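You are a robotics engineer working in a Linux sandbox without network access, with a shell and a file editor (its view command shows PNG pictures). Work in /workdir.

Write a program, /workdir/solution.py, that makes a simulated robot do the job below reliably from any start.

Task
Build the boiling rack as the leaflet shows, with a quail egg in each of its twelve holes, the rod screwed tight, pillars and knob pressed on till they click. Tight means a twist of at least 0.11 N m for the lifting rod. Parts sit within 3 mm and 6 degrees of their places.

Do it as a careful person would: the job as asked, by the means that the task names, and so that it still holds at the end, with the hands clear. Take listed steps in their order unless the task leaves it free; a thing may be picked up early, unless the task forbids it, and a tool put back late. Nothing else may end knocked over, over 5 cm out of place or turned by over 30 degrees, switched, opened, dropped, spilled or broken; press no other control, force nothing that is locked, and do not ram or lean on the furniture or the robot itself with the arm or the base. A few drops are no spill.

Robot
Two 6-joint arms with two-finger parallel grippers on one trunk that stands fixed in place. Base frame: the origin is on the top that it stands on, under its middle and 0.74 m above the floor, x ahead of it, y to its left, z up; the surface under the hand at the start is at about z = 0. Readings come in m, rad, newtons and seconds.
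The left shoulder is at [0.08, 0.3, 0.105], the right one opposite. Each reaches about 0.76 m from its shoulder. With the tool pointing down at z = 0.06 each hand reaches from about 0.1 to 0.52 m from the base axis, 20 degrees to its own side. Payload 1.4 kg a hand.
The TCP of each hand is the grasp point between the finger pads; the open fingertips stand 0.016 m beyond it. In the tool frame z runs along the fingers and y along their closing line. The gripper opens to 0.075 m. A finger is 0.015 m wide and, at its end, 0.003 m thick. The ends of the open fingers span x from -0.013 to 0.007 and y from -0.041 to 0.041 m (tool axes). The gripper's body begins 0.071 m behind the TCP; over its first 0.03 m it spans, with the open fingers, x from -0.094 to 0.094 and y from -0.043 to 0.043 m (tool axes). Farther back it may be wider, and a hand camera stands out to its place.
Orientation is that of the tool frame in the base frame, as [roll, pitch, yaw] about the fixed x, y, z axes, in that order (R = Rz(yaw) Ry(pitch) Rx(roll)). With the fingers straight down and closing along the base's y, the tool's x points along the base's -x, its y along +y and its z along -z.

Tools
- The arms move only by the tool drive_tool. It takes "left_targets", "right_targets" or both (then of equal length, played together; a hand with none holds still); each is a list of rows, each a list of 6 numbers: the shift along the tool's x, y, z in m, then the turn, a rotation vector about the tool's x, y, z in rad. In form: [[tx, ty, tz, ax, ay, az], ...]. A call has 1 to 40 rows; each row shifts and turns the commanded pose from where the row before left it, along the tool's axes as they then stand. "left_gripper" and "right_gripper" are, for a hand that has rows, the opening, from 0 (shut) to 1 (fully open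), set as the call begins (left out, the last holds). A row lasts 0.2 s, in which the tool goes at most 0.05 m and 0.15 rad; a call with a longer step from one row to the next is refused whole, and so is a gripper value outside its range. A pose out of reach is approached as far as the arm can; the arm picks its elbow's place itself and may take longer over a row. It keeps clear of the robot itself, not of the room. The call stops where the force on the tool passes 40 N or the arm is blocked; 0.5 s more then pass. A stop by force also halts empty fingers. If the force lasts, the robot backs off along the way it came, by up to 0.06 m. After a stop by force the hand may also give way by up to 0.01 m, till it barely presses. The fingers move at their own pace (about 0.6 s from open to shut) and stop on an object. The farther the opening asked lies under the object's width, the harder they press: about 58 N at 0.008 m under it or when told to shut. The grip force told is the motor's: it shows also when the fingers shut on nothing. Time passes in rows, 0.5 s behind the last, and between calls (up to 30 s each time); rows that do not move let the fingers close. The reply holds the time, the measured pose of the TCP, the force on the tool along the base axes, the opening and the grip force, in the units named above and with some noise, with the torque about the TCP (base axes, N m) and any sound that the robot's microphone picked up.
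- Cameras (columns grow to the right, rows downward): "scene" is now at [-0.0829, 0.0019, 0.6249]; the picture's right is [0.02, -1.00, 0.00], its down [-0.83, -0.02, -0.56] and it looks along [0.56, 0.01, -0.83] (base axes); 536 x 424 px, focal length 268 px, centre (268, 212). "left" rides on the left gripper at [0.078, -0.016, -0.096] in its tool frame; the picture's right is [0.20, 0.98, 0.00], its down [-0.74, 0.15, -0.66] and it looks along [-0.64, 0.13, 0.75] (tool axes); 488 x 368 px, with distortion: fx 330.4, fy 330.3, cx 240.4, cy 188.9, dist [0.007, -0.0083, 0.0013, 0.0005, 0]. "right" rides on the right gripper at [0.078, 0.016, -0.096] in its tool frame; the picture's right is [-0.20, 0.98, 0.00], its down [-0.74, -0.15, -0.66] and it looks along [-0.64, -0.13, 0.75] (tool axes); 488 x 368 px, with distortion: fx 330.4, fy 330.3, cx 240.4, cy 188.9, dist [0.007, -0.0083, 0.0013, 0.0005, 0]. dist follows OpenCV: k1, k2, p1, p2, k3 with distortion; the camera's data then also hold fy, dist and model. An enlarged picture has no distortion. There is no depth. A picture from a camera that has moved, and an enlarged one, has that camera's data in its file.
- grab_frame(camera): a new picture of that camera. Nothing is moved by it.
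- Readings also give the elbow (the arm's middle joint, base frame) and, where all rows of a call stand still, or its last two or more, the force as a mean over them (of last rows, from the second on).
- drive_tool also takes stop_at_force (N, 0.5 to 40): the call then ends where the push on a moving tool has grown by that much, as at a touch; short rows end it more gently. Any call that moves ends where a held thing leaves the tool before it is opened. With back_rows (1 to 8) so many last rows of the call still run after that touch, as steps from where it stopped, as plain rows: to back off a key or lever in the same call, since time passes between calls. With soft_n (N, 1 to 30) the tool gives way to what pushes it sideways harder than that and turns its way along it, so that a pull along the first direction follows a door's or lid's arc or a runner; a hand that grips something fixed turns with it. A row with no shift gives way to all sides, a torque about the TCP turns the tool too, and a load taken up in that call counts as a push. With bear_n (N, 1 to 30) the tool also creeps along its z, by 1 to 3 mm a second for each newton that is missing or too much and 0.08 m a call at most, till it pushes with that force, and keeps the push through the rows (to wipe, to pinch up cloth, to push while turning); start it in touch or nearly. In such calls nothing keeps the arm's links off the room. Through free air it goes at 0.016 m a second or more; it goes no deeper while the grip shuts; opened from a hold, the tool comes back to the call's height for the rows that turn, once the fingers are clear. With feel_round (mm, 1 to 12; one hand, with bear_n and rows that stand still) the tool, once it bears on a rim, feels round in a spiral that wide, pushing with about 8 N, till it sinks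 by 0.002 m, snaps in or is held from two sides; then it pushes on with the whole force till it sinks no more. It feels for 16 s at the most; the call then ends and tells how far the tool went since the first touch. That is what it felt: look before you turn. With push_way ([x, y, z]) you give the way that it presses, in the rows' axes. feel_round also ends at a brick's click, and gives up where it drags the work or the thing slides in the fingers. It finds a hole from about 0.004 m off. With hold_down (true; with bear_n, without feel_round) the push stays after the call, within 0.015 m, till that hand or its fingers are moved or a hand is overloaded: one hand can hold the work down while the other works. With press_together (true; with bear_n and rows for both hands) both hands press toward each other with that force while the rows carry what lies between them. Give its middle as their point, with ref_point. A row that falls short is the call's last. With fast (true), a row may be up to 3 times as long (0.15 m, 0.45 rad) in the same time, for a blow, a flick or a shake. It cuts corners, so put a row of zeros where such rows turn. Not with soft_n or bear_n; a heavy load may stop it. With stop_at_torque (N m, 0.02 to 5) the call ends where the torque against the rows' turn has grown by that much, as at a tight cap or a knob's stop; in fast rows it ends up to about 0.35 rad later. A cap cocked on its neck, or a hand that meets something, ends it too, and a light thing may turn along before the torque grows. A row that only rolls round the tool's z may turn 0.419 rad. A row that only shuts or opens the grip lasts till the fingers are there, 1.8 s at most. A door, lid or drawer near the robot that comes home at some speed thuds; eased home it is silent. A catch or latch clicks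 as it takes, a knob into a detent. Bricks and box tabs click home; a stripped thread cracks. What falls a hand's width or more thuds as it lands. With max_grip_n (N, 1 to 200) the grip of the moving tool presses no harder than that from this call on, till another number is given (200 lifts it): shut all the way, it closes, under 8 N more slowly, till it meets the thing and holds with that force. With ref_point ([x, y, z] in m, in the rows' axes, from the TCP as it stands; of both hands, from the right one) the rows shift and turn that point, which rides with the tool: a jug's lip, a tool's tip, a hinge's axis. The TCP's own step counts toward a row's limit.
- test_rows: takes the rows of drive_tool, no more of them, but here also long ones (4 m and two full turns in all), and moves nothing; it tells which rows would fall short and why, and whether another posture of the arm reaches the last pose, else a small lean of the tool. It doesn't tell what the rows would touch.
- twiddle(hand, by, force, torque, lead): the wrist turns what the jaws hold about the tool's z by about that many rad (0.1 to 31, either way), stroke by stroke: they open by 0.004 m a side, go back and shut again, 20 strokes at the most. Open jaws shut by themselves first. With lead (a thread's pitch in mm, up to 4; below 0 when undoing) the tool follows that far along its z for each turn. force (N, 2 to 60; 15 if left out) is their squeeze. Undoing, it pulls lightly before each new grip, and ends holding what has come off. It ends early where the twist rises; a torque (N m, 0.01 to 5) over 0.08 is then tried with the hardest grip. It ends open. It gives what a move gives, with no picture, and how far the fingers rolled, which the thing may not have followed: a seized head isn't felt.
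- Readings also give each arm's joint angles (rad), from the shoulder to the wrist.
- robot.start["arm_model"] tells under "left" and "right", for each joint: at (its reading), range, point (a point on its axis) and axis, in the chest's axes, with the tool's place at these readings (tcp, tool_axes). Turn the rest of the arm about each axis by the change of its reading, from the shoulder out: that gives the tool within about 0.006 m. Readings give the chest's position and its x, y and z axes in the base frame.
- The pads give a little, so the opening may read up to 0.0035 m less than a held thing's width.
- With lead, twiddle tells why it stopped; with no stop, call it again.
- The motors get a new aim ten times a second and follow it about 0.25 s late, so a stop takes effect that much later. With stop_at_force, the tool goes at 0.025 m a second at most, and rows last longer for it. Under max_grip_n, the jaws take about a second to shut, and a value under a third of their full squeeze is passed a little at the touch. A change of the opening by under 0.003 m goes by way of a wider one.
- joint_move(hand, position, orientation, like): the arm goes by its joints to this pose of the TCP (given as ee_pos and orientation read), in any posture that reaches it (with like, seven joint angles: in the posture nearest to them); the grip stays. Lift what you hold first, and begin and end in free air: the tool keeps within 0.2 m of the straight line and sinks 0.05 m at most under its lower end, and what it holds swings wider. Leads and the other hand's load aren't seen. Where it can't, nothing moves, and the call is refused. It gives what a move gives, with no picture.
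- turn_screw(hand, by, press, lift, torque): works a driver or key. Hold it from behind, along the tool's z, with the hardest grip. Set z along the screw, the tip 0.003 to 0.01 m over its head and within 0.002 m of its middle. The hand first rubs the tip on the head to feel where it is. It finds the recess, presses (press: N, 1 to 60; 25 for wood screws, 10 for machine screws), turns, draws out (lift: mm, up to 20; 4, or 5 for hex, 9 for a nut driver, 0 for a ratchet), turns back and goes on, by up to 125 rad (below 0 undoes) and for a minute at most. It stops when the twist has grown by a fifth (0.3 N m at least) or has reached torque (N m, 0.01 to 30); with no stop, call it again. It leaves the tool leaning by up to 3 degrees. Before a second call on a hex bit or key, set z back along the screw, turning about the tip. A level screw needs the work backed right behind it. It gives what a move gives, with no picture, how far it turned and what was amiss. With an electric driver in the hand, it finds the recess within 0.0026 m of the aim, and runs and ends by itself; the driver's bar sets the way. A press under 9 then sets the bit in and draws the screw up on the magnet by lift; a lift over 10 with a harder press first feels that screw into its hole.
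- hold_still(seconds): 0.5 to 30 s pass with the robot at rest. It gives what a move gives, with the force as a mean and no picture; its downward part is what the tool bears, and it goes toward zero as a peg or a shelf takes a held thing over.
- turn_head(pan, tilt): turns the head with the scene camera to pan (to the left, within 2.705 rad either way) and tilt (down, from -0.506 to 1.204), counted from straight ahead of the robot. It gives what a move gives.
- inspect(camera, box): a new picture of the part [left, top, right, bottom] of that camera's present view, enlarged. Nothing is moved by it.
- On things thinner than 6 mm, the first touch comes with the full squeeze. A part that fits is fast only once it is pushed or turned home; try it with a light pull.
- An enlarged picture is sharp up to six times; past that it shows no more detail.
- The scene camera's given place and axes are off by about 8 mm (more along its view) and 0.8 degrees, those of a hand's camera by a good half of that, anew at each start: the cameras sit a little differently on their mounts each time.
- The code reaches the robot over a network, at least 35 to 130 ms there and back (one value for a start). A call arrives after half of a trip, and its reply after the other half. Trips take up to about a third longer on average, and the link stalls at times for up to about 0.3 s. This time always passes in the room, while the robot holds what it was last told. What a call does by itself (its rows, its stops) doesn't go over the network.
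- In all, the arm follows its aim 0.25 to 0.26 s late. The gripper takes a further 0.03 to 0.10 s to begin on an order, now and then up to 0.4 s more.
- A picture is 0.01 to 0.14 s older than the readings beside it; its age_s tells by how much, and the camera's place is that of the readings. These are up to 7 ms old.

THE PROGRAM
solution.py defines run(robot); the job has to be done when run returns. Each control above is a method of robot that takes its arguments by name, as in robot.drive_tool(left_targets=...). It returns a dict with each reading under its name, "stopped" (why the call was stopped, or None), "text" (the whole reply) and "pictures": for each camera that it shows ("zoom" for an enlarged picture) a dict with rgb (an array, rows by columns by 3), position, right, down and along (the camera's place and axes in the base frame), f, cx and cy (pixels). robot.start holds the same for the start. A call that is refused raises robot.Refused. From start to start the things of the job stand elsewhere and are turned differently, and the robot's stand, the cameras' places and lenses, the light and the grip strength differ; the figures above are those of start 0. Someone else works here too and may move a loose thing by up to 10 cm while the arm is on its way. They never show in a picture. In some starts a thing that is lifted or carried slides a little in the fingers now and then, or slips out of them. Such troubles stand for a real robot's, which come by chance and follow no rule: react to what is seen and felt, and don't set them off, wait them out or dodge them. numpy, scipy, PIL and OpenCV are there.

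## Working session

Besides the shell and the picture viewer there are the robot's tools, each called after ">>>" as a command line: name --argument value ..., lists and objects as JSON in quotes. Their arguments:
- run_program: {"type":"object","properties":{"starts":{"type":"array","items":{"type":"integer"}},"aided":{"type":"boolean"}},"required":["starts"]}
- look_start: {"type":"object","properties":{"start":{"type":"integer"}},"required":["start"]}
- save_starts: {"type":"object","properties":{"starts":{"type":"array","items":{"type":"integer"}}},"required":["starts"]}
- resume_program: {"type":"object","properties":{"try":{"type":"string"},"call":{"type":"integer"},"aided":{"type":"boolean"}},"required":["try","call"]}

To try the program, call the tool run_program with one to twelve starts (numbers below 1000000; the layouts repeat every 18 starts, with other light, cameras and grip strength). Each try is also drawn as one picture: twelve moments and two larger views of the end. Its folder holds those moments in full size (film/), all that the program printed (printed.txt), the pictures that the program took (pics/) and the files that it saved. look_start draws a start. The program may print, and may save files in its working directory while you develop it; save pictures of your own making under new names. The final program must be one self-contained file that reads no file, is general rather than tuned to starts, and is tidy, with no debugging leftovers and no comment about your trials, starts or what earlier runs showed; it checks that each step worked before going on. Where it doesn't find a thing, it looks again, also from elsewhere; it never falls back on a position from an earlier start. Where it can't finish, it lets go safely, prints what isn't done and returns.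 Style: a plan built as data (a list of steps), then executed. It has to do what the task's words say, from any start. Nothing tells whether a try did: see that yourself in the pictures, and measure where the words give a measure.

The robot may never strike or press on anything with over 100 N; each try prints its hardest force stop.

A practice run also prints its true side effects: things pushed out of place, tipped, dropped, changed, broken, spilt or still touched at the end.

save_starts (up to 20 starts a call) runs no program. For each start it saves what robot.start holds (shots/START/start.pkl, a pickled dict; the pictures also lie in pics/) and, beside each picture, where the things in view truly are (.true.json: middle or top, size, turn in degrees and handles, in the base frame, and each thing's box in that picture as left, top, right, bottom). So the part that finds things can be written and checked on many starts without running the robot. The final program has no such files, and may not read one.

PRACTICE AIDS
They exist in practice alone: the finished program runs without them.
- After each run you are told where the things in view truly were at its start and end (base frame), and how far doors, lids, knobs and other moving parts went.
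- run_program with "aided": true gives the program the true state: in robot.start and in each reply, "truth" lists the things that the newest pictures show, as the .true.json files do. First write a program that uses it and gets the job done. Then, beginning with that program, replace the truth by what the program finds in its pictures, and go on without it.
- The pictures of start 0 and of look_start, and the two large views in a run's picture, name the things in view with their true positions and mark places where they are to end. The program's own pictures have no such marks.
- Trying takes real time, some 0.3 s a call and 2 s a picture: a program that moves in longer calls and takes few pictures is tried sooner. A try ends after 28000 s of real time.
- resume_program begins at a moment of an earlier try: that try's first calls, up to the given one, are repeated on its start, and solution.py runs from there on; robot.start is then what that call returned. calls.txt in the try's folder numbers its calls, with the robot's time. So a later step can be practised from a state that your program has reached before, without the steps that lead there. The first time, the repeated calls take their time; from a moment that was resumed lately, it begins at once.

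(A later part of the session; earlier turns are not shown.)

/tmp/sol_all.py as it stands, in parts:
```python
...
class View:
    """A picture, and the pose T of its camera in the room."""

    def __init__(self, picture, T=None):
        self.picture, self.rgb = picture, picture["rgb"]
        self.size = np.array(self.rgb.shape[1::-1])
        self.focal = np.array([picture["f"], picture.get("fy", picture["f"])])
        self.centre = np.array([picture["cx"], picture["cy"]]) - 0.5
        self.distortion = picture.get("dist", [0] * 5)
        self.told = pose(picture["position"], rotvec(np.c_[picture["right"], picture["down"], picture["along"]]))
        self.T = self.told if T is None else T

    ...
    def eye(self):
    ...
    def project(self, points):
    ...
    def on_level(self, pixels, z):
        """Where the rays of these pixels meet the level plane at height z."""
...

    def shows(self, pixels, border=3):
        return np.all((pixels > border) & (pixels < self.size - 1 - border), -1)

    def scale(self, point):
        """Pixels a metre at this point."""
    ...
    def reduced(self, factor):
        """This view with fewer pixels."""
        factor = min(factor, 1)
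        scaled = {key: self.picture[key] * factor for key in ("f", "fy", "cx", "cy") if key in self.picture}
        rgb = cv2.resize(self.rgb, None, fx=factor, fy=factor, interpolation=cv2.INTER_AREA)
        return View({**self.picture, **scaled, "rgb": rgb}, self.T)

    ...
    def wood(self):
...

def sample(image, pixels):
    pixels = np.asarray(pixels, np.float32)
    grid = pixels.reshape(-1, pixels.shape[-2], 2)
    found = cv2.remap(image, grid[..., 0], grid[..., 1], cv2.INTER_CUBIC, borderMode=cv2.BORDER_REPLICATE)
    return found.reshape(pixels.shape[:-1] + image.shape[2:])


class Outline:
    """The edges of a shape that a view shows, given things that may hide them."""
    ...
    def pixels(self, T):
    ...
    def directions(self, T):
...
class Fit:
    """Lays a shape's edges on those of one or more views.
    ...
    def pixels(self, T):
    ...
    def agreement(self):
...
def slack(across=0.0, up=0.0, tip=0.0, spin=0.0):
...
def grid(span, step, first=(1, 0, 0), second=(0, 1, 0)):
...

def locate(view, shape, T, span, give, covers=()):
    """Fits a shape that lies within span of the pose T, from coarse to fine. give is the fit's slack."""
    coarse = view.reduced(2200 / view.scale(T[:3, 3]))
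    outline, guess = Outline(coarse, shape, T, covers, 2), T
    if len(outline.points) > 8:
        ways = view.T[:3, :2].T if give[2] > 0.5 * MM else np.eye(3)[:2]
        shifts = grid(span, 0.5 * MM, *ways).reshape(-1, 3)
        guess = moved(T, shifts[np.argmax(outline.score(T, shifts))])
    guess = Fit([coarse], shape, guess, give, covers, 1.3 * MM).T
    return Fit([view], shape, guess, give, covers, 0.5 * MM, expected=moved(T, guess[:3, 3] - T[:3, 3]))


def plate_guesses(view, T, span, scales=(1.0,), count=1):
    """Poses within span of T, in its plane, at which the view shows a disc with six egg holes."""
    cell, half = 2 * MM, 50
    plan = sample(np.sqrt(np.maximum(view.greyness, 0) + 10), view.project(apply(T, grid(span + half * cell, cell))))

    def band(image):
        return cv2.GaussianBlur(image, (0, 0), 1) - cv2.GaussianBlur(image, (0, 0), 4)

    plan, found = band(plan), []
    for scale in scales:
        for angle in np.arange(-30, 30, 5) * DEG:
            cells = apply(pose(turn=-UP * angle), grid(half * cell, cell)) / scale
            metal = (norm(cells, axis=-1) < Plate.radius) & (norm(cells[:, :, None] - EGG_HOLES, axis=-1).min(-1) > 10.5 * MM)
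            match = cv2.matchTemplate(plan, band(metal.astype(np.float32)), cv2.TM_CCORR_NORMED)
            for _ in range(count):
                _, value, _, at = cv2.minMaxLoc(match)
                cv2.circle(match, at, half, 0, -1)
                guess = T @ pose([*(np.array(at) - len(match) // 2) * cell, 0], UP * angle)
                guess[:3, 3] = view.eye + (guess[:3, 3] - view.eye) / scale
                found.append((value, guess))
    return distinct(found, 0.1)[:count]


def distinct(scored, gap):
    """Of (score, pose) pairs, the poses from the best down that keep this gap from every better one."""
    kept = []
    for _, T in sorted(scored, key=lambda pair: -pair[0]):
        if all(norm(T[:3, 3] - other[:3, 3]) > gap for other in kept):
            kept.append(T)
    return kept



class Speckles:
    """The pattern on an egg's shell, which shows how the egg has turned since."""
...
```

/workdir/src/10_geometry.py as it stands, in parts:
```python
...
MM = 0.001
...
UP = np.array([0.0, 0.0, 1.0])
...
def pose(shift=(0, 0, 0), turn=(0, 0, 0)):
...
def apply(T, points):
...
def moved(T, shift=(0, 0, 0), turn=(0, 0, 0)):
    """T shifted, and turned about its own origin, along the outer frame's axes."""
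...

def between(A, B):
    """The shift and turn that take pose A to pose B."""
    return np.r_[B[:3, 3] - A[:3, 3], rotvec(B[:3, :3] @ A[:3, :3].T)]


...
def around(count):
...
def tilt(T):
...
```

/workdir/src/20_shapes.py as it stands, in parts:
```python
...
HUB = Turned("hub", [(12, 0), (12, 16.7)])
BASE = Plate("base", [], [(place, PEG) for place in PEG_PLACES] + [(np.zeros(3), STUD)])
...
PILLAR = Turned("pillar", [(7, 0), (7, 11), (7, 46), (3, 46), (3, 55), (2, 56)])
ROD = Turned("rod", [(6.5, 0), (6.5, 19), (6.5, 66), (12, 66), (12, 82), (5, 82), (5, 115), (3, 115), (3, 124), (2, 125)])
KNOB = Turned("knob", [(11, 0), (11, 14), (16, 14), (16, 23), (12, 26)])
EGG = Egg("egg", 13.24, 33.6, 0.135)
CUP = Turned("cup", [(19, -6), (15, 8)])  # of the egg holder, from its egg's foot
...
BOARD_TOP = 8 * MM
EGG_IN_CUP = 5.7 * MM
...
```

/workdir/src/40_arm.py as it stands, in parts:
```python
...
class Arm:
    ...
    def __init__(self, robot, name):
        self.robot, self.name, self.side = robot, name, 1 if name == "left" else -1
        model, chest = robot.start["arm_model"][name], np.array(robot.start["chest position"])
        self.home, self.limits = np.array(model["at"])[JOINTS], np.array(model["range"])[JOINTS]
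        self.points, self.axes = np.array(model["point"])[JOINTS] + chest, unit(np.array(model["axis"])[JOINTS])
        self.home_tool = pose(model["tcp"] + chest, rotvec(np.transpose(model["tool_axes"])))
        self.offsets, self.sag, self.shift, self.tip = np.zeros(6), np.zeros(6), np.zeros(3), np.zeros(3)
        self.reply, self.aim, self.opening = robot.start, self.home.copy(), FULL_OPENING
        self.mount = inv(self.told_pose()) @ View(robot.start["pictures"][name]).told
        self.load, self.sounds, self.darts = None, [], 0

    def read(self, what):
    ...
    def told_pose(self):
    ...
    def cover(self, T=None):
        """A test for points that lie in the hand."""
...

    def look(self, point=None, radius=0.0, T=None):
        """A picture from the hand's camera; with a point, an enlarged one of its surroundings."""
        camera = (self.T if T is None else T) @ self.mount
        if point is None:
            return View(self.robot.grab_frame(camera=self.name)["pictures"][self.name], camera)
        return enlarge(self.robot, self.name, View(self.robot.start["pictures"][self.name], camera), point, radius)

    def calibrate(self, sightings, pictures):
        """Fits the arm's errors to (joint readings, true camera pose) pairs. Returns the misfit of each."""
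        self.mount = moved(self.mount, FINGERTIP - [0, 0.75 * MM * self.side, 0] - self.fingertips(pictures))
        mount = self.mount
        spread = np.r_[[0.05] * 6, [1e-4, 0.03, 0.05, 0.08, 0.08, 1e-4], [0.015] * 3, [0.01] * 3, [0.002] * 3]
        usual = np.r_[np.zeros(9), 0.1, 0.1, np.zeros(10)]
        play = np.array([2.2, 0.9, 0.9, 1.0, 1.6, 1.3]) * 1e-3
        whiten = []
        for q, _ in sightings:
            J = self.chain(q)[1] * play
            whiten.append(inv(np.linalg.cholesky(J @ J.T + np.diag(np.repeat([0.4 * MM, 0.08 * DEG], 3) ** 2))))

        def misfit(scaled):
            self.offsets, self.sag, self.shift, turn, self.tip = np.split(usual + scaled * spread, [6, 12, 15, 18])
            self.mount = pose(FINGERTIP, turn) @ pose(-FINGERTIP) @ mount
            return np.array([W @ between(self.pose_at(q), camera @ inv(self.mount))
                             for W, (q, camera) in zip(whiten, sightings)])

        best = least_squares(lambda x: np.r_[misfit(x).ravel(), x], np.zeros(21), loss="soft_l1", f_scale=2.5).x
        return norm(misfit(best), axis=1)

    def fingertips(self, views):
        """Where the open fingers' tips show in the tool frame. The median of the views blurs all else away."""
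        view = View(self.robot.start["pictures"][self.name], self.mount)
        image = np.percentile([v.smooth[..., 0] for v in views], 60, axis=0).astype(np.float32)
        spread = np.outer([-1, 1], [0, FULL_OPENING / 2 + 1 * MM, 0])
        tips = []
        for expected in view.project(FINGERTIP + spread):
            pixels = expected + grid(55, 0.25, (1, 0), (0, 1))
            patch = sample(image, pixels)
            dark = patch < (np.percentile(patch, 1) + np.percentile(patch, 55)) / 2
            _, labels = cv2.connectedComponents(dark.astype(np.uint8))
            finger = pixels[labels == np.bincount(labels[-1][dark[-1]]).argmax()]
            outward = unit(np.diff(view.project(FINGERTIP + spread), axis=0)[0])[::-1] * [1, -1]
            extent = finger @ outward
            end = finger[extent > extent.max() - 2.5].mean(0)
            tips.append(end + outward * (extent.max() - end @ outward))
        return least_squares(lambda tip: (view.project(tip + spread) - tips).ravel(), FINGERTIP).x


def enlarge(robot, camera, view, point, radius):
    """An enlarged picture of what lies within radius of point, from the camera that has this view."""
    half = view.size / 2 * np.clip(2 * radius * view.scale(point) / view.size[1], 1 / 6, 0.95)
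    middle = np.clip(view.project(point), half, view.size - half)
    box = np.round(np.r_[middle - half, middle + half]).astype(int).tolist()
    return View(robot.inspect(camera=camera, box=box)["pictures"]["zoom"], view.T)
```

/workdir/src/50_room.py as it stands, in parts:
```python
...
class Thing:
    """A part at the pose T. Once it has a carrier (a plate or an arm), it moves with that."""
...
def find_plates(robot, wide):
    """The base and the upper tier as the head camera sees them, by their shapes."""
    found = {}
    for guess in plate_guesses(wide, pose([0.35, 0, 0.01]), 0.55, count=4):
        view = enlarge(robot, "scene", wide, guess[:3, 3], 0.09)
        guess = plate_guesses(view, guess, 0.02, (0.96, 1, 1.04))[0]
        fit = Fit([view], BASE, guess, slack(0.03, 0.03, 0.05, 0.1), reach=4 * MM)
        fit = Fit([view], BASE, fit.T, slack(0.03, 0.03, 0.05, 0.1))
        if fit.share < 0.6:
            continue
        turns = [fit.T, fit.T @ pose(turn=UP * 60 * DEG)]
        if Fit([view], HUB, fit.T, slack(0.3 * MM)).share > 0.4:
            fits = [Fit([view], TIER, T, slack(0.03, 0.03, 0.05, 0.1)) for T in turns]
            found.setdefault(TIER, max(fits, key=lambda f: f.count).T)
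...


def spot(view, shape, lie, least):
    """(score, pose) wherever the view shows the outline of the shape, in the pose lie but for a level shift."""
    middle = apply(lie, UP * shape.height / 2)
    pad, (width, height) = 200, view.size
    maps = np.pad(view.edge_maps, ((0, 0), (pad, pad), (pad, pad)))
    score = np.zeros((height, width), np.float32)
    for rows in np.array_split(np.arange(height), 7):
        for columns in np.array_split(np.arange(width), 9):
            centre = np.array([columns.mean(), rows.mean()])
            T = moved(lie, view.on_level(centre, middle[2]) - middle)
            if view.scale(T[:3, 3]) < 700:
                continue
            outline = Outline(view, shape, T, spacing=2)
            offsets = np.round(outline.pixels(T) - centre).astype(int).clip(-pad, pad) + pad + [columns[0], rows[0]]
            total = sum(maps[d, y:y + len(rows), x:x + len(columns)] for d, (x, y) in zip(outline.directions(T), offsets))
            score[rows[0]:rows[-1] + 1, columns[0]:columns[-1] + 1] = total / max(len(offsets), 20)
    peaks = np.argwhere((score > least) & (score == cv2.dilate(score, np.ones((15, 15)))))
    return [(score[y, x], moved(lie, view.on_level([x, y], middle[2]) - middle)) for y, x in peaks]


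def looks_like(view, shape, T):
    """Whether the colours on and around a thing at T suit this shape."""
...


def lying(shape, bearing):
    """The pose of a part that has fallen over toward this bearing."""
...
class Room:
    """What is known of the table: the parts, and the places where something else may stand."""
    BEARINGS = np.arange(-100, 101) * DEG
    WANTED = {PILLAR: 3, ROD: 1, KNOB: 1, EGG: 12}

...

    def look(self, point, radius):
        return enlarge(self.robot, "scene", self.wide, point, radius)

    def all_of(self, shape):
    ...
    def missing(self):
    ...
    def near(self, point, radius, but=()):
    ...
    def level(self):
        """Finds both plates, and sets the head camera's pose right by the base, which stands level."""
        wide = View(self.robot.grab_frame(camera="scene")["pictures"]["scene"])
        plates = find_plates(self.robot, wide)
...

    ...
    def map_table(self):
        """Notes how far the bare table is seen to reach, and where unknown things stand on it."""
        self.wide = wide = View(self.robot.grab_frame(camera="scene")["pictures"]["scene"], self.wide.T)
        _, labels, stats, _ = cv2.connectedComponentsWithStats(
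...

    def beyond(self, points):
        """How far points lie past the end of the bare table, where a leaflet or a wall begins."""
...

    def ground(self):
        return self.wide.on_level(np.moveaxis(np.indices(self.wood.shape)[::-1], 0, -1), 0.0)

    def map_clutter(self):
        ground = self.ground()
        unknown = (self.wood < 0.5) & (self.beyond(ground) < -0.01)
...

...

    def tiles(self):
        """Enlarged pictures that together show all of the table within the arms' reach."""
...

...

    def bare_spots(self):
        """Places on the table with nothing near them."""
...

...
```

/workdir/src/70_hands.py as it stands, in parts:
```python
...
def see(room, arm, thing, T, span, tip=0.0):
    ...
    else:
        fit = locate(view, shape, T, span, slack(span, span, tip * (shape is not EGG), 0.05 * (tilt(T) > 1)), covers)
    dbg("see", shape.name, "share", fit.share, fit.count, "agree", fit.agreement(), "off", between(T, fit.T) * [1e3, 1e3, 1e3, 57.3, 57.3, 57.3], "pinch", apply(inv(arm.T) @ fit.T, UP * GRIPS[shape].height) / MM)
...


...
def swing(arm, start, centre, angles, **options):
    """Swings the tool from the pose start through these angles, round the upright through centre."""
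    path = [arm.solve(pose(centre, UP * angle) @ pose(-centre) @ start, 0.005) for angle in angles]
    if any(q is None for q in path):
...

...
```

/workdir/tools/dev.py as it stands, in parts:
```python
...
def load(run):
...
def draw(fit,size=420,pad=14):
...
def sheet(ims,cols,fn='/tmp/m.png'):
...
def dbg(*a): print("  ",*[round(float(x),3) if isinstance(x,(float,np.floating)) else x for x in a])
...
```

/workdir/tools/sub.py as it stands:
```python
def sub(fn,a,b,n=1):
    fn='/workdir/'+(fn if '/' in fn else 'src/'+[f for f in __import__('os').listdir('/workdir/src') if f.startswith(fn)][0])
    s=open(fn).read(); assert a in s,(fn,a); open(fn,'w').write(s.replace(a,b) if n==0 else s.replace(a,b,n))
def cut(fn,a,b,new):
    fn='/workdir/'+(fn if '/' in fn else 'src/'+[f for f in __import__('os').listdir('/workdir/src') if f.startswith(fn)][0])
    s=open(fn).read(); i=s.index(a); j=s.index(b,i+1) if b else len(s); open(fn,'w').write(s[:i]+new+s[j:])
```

View /tmp/m.png

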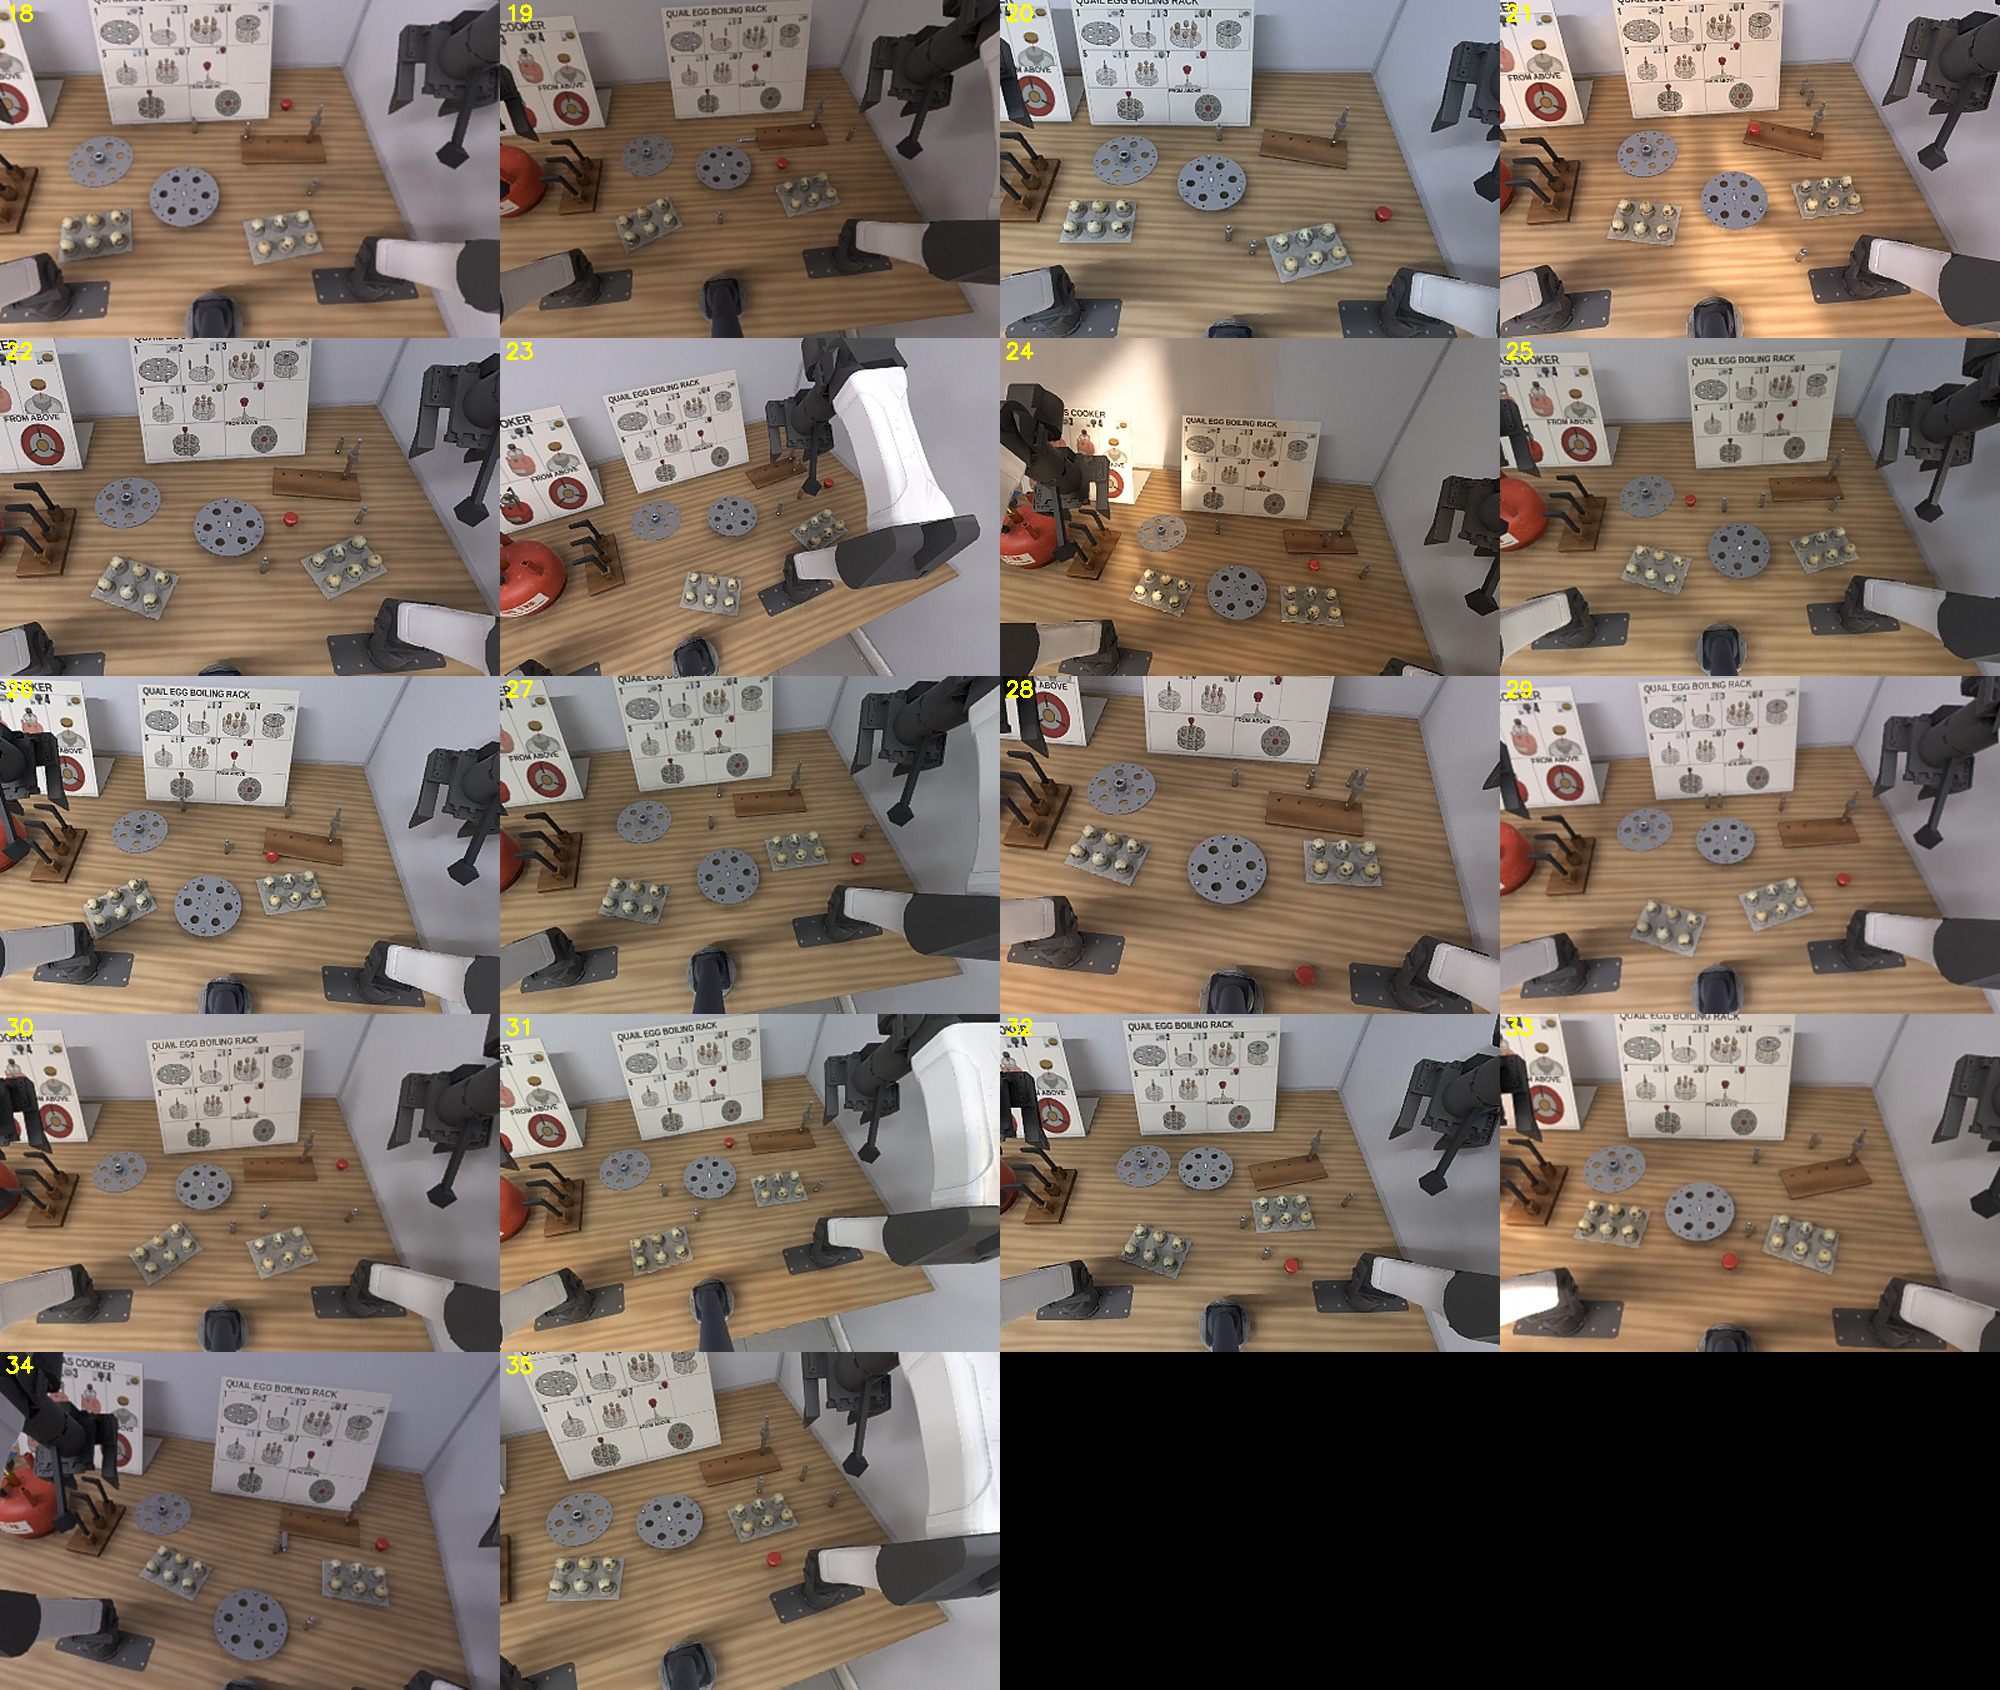

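```bash
cd /workdir
cat > tools/mosaic.py <<'EOF'
class Mosaic:
    """answers grab_frame / inspect of the scene camera from saved 6x tiles"""
    class Refused(Exception): pass
    def __init__(s,start):
        run=os.path.basename(glob.glob(f'/workdir/runs/01[78]_start{start}')[0])
        s.L,s.P=load(run); s.start=s.L[0][2]; s.wide=w=s.P[0]; s.n=0; s.truth=s.start['truth']
        s.big=cv2.resize(w['rgb'],None,fx=6,fy=6,interpolation=cv2.INTER_CUBIC)
        for p in s.P[1:37]:
            k=6*w['f']/p['f']; M=np.array([[k,0,6*w['cx']-0.5-k*(p['cx']-0.5)],[0,k,6*w['cy']-0.5-k*(p['cy']-0.5)]])
            cv2.warpAffine(p['rgb'],M,s.big.shape[1::-1],s.big,cv2.INTER_CUBIC,cv2.BORDER_TRANSPARENT)
    def grab_frame(s,camera): return {'pictures':{'scene':s.wide}}
    def inspect(s,camera,box):
        s.n+=1; w=s.wide; l,t,r,b=box; l,t=max(l,0),max(t,0); r,b=min(r,536),min(b,424); k=min(536/(r-l),424/(b-t))
        im=cv2.resize(s.big[6*t:6*b,6*l:6*r],None,fx=k/6,fy=k/6,interpolation=cv2.INTER_AREA)
        if k<5: im=cv2.GaussianBlur(im,(0,0),0.5)
        return {'pictures':{'zoom':{**w,'rgb':im,'f':w['f']*k,'cx':(w['cx']-l)*k,'cy':(w['cy']-t)*k}}}
EOF
python3 - <<'EOF'
exec(open('/workdir/tools/sub.py').read())
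sub('30','''    def __init__(self, picture, T=None):
        self.picture, self.rgb = picture, picture["rgb"]
''','''    def __init__(self, camera, picture, T=None):
        self.camera, self.picture, self.rgb = camera, picture, picture["rgb"]
''')
sub('30','return View({**self.picture','return View(self.camera, {**self.picture')
sub('30','''def sample(image''','''def grab(robot, camera, T=None):
    return View(camera, robot.grab_frame(camera=camera)["pictures"][camera], T)


def zoom(robot, view, corner, size):
    """A new, enlarged picture of a part of the view."""
    box = np.round(np.r_[corner, corner + size]).astype(int).tolist()
    return View(view.camera, robot.inspect(camera=view.camera, box=box)["pictures"]["zoom"], view.T)


def enlarge(robot, view, point, radius):
    """A new, enlarged picture of what lies within radius of point."""
    size = view.size * np.clip(2 * radius * view.scale(point) / view.size[1], 1 / 6, 0.95)
    return zoom(robot, view, np.clip(view.project(point) - size / 2, 0, view.size - size), size)


def sample(image''')
cut('30','def locate(','def plate_guesses','''def locate(view, shape, T, span, give, covers=()):
    """Fits a shape that lies within span of the pose T, from coarse to fine. give is the fit's slack."""
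    coarse = view.reduced(2200 / view.scale(T[:3, 3]))
    outline, guess = Outline(coarse, shape, T, covers, 2), T
    if len(outline.points) > 8:
        ways = view.T[:3, :2].T if give[2] > 0.5 * MM else np.eye(3)[:2]
        shifts = grid(span, 0.5 * MM, *ways).reshape(-1, 3)
        middle = apply(T, UP * shape.height / 2)
        turned = [turned_about(middle, spin) @ T for spin in np.linspace(-1, 1, 1 + 2 * int(give[5] / 0.04)) * give[5]]
        turn, shift = divmod(np.argmax([outline.score(each, shifts) for each in turned]), len(shifts))
        T = turned[turn]
        guess = moved(T, shifts[shift])
    guess = Fit([coarse], shape, guess, give, covers, 1.3 * MM).T
    return Fit([view], shape, guess, give, covers, 0.5 * MM, expected=moved(T, guess[:3, 3] - T[:3, 3]))


''')
sub('30','''    return kept



class''','''    return kept


class''')
sub('10','''def between(''','''def turned_about(point, angle):
    """A turn round the upright through point."""
    return pose(point, UP * angle) @ pose(-point)


def between(''')
sub('70','pose(centre, UP * angle) @ pose(-centre) @ start','turned_about(centre, angle) @ start')
sub('70','0.05 * (tilt(T) > 1)','0.09 * (tilt(T) > 1)')
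sub('40','''        self.mount = inv(self.told_pose()) @ View(robot.start["pictures"][name]).told
''','''        self.mount = inv(self.told_pose()) @ self.lens().told
''')
cut('40','    def look(self','    def calibrate','''    def lens(self, T=None):
        """A view that tells how the hand's camera projects from the pose T."""
        return View(self.name, self.robot.start["pictures"][self.name], T)

    def look(self, point=None, radius=0.0):
        """A picture from the hand's camera; with a point, an enlarged one of its surroundings."""
        if point is None:
            return grab(self.robot, self.name, self.T @ self.mount)
        return enlarge(self.robot, self.lens(self.T @ self.mount), point, radius)

''')
sub('40','View(self.robot.start["pictures"][self.name], self.mount)','self.lens(self.mount)')
cut('40','def enlarge(robot',None,'')
sub('50','enlarge(robot, "scene", wide,','enlarge(robot, wide,')
sub('50','enlarge(self.robot, "scene", self.wide,','enlarge(self.robot, self.wide,')
sub('50','View(self.robot.grab_frame(camera="scene")["pictures"]["scene"])','grab(self.robot, "scene")')
sub('50','View(self.robot.grab_frame(camera="scene")["pictures"]["scene"], self.wide.T)','grab(self.robot, "scene", self.wide.T)')
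sub('50','WANTED = {PILLAR: 3, ROD: 1, KNOB: 1, EGG: 12}','WANTED = {EGG: 12, KNOB: 1, ROD: 1, PILLAR: 3}')
cut('50','def spot(','def looks_like','''def spot(view, shape, lie, least):
    """(score, pose) wherever the view shows the outline of the shape, in the pose lie but for a level shift."""
    middle = apply(lie, UP * shape.height / 2)
    pad, (width, height) = view.size[1] // 2, view.size
    maps = np.pad(view.edge_maps, ((0, 0), (pad, pad), (pad, pad)))
    score = np.zeros((height, width), np.float32)
    for rows in np.array_split(np.arange(height), height // 60):
        for columns in np.array_split(np.arange(width), width // 60):
            centre = np.array([columns.mean(), rows.mean()])
            T = moved(lie, view.on_level(centre, middle[2]) - middle)
            if norm(T[:3, 3] - view.eye) > 1.2:
                continue
            outline = Outline(view, shape, T, spacing=2)
            offsets = np.round(outline.pixels(T) - centre).astype(int).clip(-pad, pad) + pad + [columns[0], rows[0]]
            total = sum(maps[d, y:y + len(rows), x:x + len(columns)] for d, (x, y) in zip(outline.directions(T), offsets))
            score[rows[0]:rows[-1] + 1, columns[0]:columns[-1] + 1] = total / max(len(offsets), 20)
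    peaks = np.argwhere((score > least) & (score == cv2.dilate(score, np.ones((11, 11)))))
    return [(score[y, x], moved(lie, view.on_level([x, y], middle[2]) - middle)) for y, x in peaks]


''')
cut('50','    def tiles(self','    def bare_spots','''    def tiles(self, view):
        """Enlarged pictures that together show what the view has of the table within the arms' reach."""
        ground = view.ground()
        size = view.size * min(view.focal[0] / view.eye[2] / 1500, 0.6)
        reach = np.min([norm(ground - arm.points[0], axis=-1) for arm in self.arms], 0)
        todo = (view.wood > 0.5) & (self.beyond(ground) < 0) & (reach < 0.66) & (ground[..., 0] > 0.03)
        corners = np.vstack([np.argwhere(todo)[:, ::-1], view.size // 2])
        low, high = np.clip([corners.min(0) - [0, 0.2 * size[1]], corners.max(0) - size], 0, view.size - size)
        xs, ys = (np.linspace(a, b, int(abs(b - a) / (0.8 * s)) + 2).astype(int) for a, b, s in zip(low, high, size))
        return [zoom(self.robot, view, np.array([x, y]), size) for x in xs for y in ys
                if todo[y:y + int(size[1]), x:x + int(size[0])].mean() > 0.04]

    def search(self, view):
        """Looks the view over for the parts that aren't known yet: standing ones first, then fallen ones."""
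        tiles = self.tiles(view) if self.missing() else []
        for shape in self.missing():
            self.confirm(view, tiles, shape, [pose(UP * {EGG: EGG_IN_CUP, ROD: BOARD_TOP}.get(shape, 0))])
        tiles = [tile.reduced(0.5) for tile in tiles]
        for shape in self.missing():
            bearings = around({PILLAR: 36, ROD: 72}.get(shape, 12))
            self.confirm(view, tiles, shape, [lying(shape, bearing) for bearing in bearings])

    def confirm(self, wide, tiles, shape, lies):
        """Takes a closer look at each place where the shape seems to lie so, and notes those where it does."""
        least = {EGG: 0.3, KNOB: 0.25}.get(shape, 0.2)
        seen = [(score, T) for view in tiles for lie in lies for score, T in spot(view, shape, lie, least)
                if self.beyond(T[:3, 3]) < 0.012 and looks_like(view, shape, T)]
        fresh = [T for T in distinct(seen, 0.015) if self.unclaimed(Thing(shape, T))]
        wanted, found = self.WANTED[shape] - len(self.all_of(shape)), []
        for T in fresh[:wanted + 6]:
            thing = Thing(shape, T)
            view = enlarge(self.robot, wide, thing.middle, 0.7 * shape.height)
            covers = self.covers(thing.middle) + [Thing(CUP, T).cover()] * thing.in_cup
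            fit = locate(view, shape, T, 5 * MM, slack(5 * MM, spin=0.13 * thing.fallen), covers)
            dbg("candidate", shape.name, "fallen" * thing.fallen, fit.T[:3, 3] * 1000, "score", max(s for s, U in seen if U is T), "share", fit.share, fit.count, "agree", fit.agreement())
            if fit.share > (0.5 if shape is EGG else 0.62) and fit.count > 30 and fit.agreement() > 0.28:
                found.append((fit.share + fit.agreement(), fit.T))
            if len(distinct([pair for pair in found if pair[0] > 1.15], 0.02)) >= wanted:
                break
        for T in distinct(found, 0.01):
            if shape in self.missing() and self.unclaimed(Thing(shape, T)):
                self.things.append(Thing(shape, T))

    def unclaimed(self, thing):
        """Whether no known thing is at this one's place."""
        return not any(other.cover(0.5 * thing.shape.radius)(thing.middle[None])[0] or isinstance(other.shape, Plate)
                       for other in self.near(thing.middle, thing.shape.radius if thing.fallen else 0.9 * thing.shape.radius))

''')
sub('50','''    def ground(self):
        return self.wide.on_level(np.moveaxis(np.indices(self.wood.shape)[::-1], 0, -1), 0.0)

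''','')
sub('50','ground = self.ground()','ground = self.wide.ground()')
sub('30','''    def shows(self''','''    def ground(self):
        """For each pixel, its place on the table."""
        return self.on_level(np.moveaxis(np.indices(self.size[::-1])[::-1], 0, -1), 0.0)

    def shows(self''')
EOF
cat > tools/survey.py <<'EOF'
exec(open('/workdir/tools/dev.py').read()); exec(open('/workdir/tools/mosaic.py').read())
import time
np.set_printoptions(precision=0)
for s in map(int,sys.argv[1:]):
    rb=Mosaic(s); room=Room(rb); t0=time.time()
    for a in room.arms: a.reply=rb.L[2][2]; a.aim=a.joints
    print('START',s)
    room.level(); room.map_table(); room.search(room.wide); room.map_clutter()
    print('RESULT',s,'missing',[x.name for x in room.missing()],'pics',rb.n,'cpu',round(time.time()-t0))
    for k in ("smooth", "blueness", "greyness", "edge_maps", "wood"): room.wide.__dict__.pop(k, None)
    class P(pickle.Pickler):
        def persistent_id(self,o):
            if o is rb: return 'robot'
            if isinstance(o,(Turned,Plate)): return next(k for k,v in globals().items() if v is o and k.isupper())
            if isinstance(o,type) and globals().get(o.__name__) is o and o.__module__=='__main__': return o.__name__
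    P(open(f'/tmp/room{s}.pkl','wb')).dump(room)
EOF
export OMP_NUM_THREADS=1; (python3 tools/survey.py $(seq 18 26) > /tmp/o1 2>&1 & python3 tools/survey.py $(seq 27 35) > /tmp/o2 2>&1; wait); cat /tmp/o1 /tmp/o2 | awk '/candidate egg/{if($(NF-3)>0.7)next} /candidate (knob|rod|pillar)  /{if($(NF-3)>0.78)next} {print}' | grep -v START | cut -c1-150
```

```text
RESULT 18 missing [] pics 31 cpu 10
   candidate egg  [178. 142.   6.] score 0.51 share 0.698 37 agree 0.471
   candidate pillar  [184. -32.  -0.] score 0.388 share 0.735 108 agree 0.426
   candidate pillar  [ -8. -56.   0.] score 0.281 share 0.418 74 agree 0.217
   candidate pillar  [384. 346.  -0.] score 0.273 share 0.465 60 agree 0.247
   candidate pillar  [391. 352.  -0.] score 0.263 share 0.512 66 agree 0.255
   candidate pillar  [325. 347.  -0.] score 0.243 share 0.25 35 agree 0.238
   candidate pillar  [ 489. -364.    0.] score 0.243 share 0.0 0 agree 0.0
   candidate pillar  [274. 564.  -0.] score 0.235 share 0.308 44 agree 0.219
   candidate pillar  [238.  95.   0.] score 0.227 share 0.376 50 agree 0.208
   candidate pillar fallen [545. 579.   7.] score 0.38 share 0.495 51 agree 0.215
   candidate pillar fallen [272. 565.   7.] score 0.336 share 0.364 44 agree 0.261
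   candidate pillar fallen [ 670. -380.    7.] score 0.329 share 0.481 51 agree 0.27
   candidate pillar fallen [520. 505.   7.] score 0.327 share 0.198 20 agree 0.218
   candidate pillar fallen [295. 609.   7.] score 0.325 share 0.331 47 agree 0.257
   candidate pillar fallen [220. 714.   7.] score 0.325 share 0.348 54 agree 0.172
   candidate pillar fallen [ 609. -359.    7.] score 0.318 share 0.326 30 agree 0.251
RESULT 19 missing ['pillar'] pics 44 cpu 20
   candidate pillar  [228. -10.  -0.] score 0.417 share 0.714 130 agree 0.411
   candidate pillar  [567. -61.  -0.] score 0.26 share 0.296 42 agree 0.219
   candidate pillar  [344. 467.  -0.] score 0.245 share 0.303 50 agree 0.189
   candidate pillar  [286. 676.  -0.] score 0.244 share 0.318 54 agree 0.153
   candidate pillar  [604. -63.   0.] score 0.242 share 0.275 38 agree 0.2
   candidate pillar  [408. 469.  -0.] score 0.23 share 0.333 53 agree 0.17
   candidate pillar  [ 565. -310.   -0.] score 0.23 share 0.194 6 agree 0.232
RESULT 20 missing [] pics 37 cpu 10
   candidate pillar  [ 118. -189.   -0.] score 0.368 share 0.733 132 agree 0.437
RESULT 21 missing [] pics 31 cpu 9
RESULT 22 missing [] pics 31 cpu 10
   candidate egg  [159. -45.   6.] score 0.588 share 0.577 30 agree 0.456
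   candidate egg  [ 149. -156.    6.] score 0.448 share 0.64 32 agree 0.42
   candidate egg  [134. 352.   6.] score 0.308 share 0.302 16 agree 0.229
   candidate egg  [ 225. -454.    6.] score 0.302 share 0.486 17 agree 0.154
   candidate rod  [ -2. -49.   8.] score 0.286 share 0.446 131 agree 0.175
   candidate rod  [580.  -3.   8.] score 0.232 share 0.306 66 agree 0.166
   candidate rod  [590. 114.   8.] score 0.224 share 0.304 66 agree 0.206
   candidate rod  [619. 119.   8.] score 0.212 share 0.274 59 agree 0.173
   candidate rod  [602.  -1.   8.] score 0.21 share 0.346 73 agree 0.181
   candidate rod  [295. 126.   8.] score 0.207 share 0.394 106 agree 0.201
   candidate rod  [324. 124.   8.] score 0.205 share 0.291 77 agree 0.163
   candidate pillar  [  6. -51.   0.] score 0.372 share 0.529 90 agree 0.339
   candidate pillar  [ -0. -51.   0.] score 0.285 share 0.625 105 agree 0.365
   candidate pillar  [663. 121.  -0.] score 0.283 share 0.24 25 agree 0.224
   candidate pillar  [ 100. -146.    0.] score 0.272 share 0.483 56 agree 0.252
   candidate pillar  [ 14. -64.   0.] score 0.271 share 0.345 58 agree 0.203
   candidate pillar  [ 348. -491.   -0.] score 0.268 share 0.718 79 agree 0.294
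   candidate pillar  [629.   0.  -0.] score 0.261 share 0.343 36 agree 0.273
   candidate egg fallen [183. -47.  13.] score 0.539 share 0.608 31 agree 0.369
   candidate egg fallen [146. -37.  13.] score 0.527 share 0.547 29 agree 0.403
   candidate egg fallen [150. -61.  13.] score 0.47 share 0.528 28 agree 0.393
   candidate rod fallen [587. 121.  12.] score 0.324 share 0.444 91 agree 0.292
   candidate rod fallen [443. 227.  12.] score 0.305 share 0.285 63 agree 0.205
   candidate rod fallen [302. 415.  12.] score 0.304 share 0.358 107 agree 0.2
   candidate rod fallen [ 399. -582.   12.] score 0.296 share 0.285 55 agree 0.298
   candidate rod fallen [263. 299.  12.] score 0.289 share 0.314 90 agree 0.224
   candidate rod fallen [314. 431.  12.] score 0.286 share 0.296 89 agree 0.221
   candidate rod fallen [269. 315.  12.] score 0.279 share 0.298 85 agree 0.196
RESULT 23 missing ['rod'] pics 60 cpu 48
RESULT 24 missing [] pics 31 cpu 10
RESULT 25 missing [] pics 31 cpu 9
   candidate knob  [356. -94.   0.] score 0.346 share 0.335 57 agree 0.318
   candidate rod  [386. 501.   8.] score 0.239 share 0.268 73 agree 0.177
   candidate rod  [257. 418.   8.] score 0.233 share 0.254 76 agree 0.174
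   candidate rod  [232. -75.   8.] score 0.22 share 0.402 119 agree 0.161
   candidate rod  [437. 492.   8.] score 0.214 share 0.37 97 agree 0.205
   candidate rod  [399. 514.   8.] score 0.21 share 0.256 68 agree 0.154
   candidate rod  [-17. 503.   8.] score 0.204 share 0.078 26 agree 0.087
   candidate rod  [329. 450.   8.] score 0.203 share 0.325 92 agree 0.144
   candidate knob fallen [376. -97.  16.] score 0.407 share 0.371 66 agree 0.288
   candidate knob fallen [351. -90.  16.] score 0.322 share 0.274 49 agree 0.265
   candidate knob fallen [ 349. -101.   16.] score 0.293 share 0.31 58 agree 0.209
   candidate rod fallen [265. 631.  12.] score 0.333 share 0.375 102 agree 0.216
   candidate rod fallen [240. 418.  12.] score 0.311 share 0.452 132 agree 0.172
   candidate rod fallen [264. 601.  12.] score 0.306 share 0.3 83 agree 0.171
   candidate rod fallen [285. 754.  12.] score 0.295 share 0.424 120 agree 0.216
   candidate rod fallen [263. 723.  12.] score 0.294 share 0.26 75 agree 0.13
   candidate rod fallen [238. 501.  12.] score 0.294 share 0.377 114 agree 0.132
   candidate rod fallen [271. 613.  12.] score 0.292 share 0.316 85 agree 0.221
RESULT 26 missing ['knob', 'rod'] pics 47 cpu 41
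   candidate egg  [213. 104.   6.] score 0.531 share 0.698 37 agree 0.525
   candidate egg fallen [ 299. -312.   13.] score 0.536 share 0.571 28 agree 0.458
RESULT 27 missing [] pics 33 cpu 12
Traceback (most recent call last):
  File "/workdir/tools/survey.py", line 8, in <module>
    room.level(); room.map_table(); room.search(room.wide); room.map_clutter()
    ~~~~~~~~~~^^
  File "/tmp/sol_all.py", line 936, in level
    raise Trouble("the rack's two plates aren't both in sight")
Trouble: the rack's two plates aren't both in sight
```

```bash
cd /workdir && cat > /tmp/c.py <<'EOF'
exec(open('/workdir/tools/dev.py').read()); exec(open('/workdir/tools/mosaic.py').read())
ims=[]
for s,p,r in [(19,(.45,-.13,0),.08),(23,(.14,-.09,0),.1),(26,(.39,-.18,0.03),.14),(27,(.28,-.28,0),.08)]:
    rb=Mosaic(s); room=Room(rb); room.level(); room.map_table(); print(s,room.wide.eye,room.base.T[:3,3],room.tier.T[:3,3])
    v=room.look(np.array(p),r); ims+= [v.rgb,(np.dstack([v.wood]*3)*255).astype(np.uint8)]
    if s==26: w=room.wide.rgb.copy(); w[room.beyond(room.wide.ground())>0.012]//=3; ims+=[w,(np.dstack([room.wood]*3)*255).astype(np.uint8)]
rb=Mosaic(28); wide=grab(rb,'scene')
for guess in plate_guesses(wide, pose([0.35, 0, 0.01]), 0.55, count=4):
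    view = enlarge(rb, wide, guess[:3, 3], 0.09)
    guess = plate_guesses(view, guess, 0.02, (0.96, 1, 1.04))[0]
    fit = Fit([view], BASE, guess, slack(0.03, 0.03, 0.05, 0.1), reach=4 * MM)
    fit = Fit([view], BASE, fit.T, slack(0.03, 0.03, 0.05, 0.1)); h=Fit([view], HUB, fit.T, slack(0.3 * MM))
    print(fit.T[:3,3],fit.share,h.share,h.agreement())
    if fit.share>0.6: ims+=draw(h)
sheet(ims,4)
EOF
python3 /tmp/c.py
```

```text
19 [-0.094 -0.015  0.618] [ 0.35  -0.057  0.015] [0.428 0.163 0.003]
23 [-0.081 -0.039  0.638] [ 0.359 -0.25   0.015] [ 0.445 -0.025  0.003]
26 [-0.089  0.01   0.633] [0.214 0.059 0.015] [0.436 0.274 0.003]
27 [-0.08  -0.018  0.614] [ 0.23  -0.076  0.015] [0.451 0.134 0.003]
[0.237 0.038 0.014] 0.9884259259259259 0.423728813559322 0.15847675502300262
[0.424 0.305 0.001] 0.988399071925754 0.9803921568627451 0.589610755443573
[0.221 0.283 0.016] 0.11805555555555555 0.3220338983050847 0.07345259934663773
[ 0.698  0.237 -0.027] 0.07192575406032482 0.05813953488372093 0.04655129462480545
```

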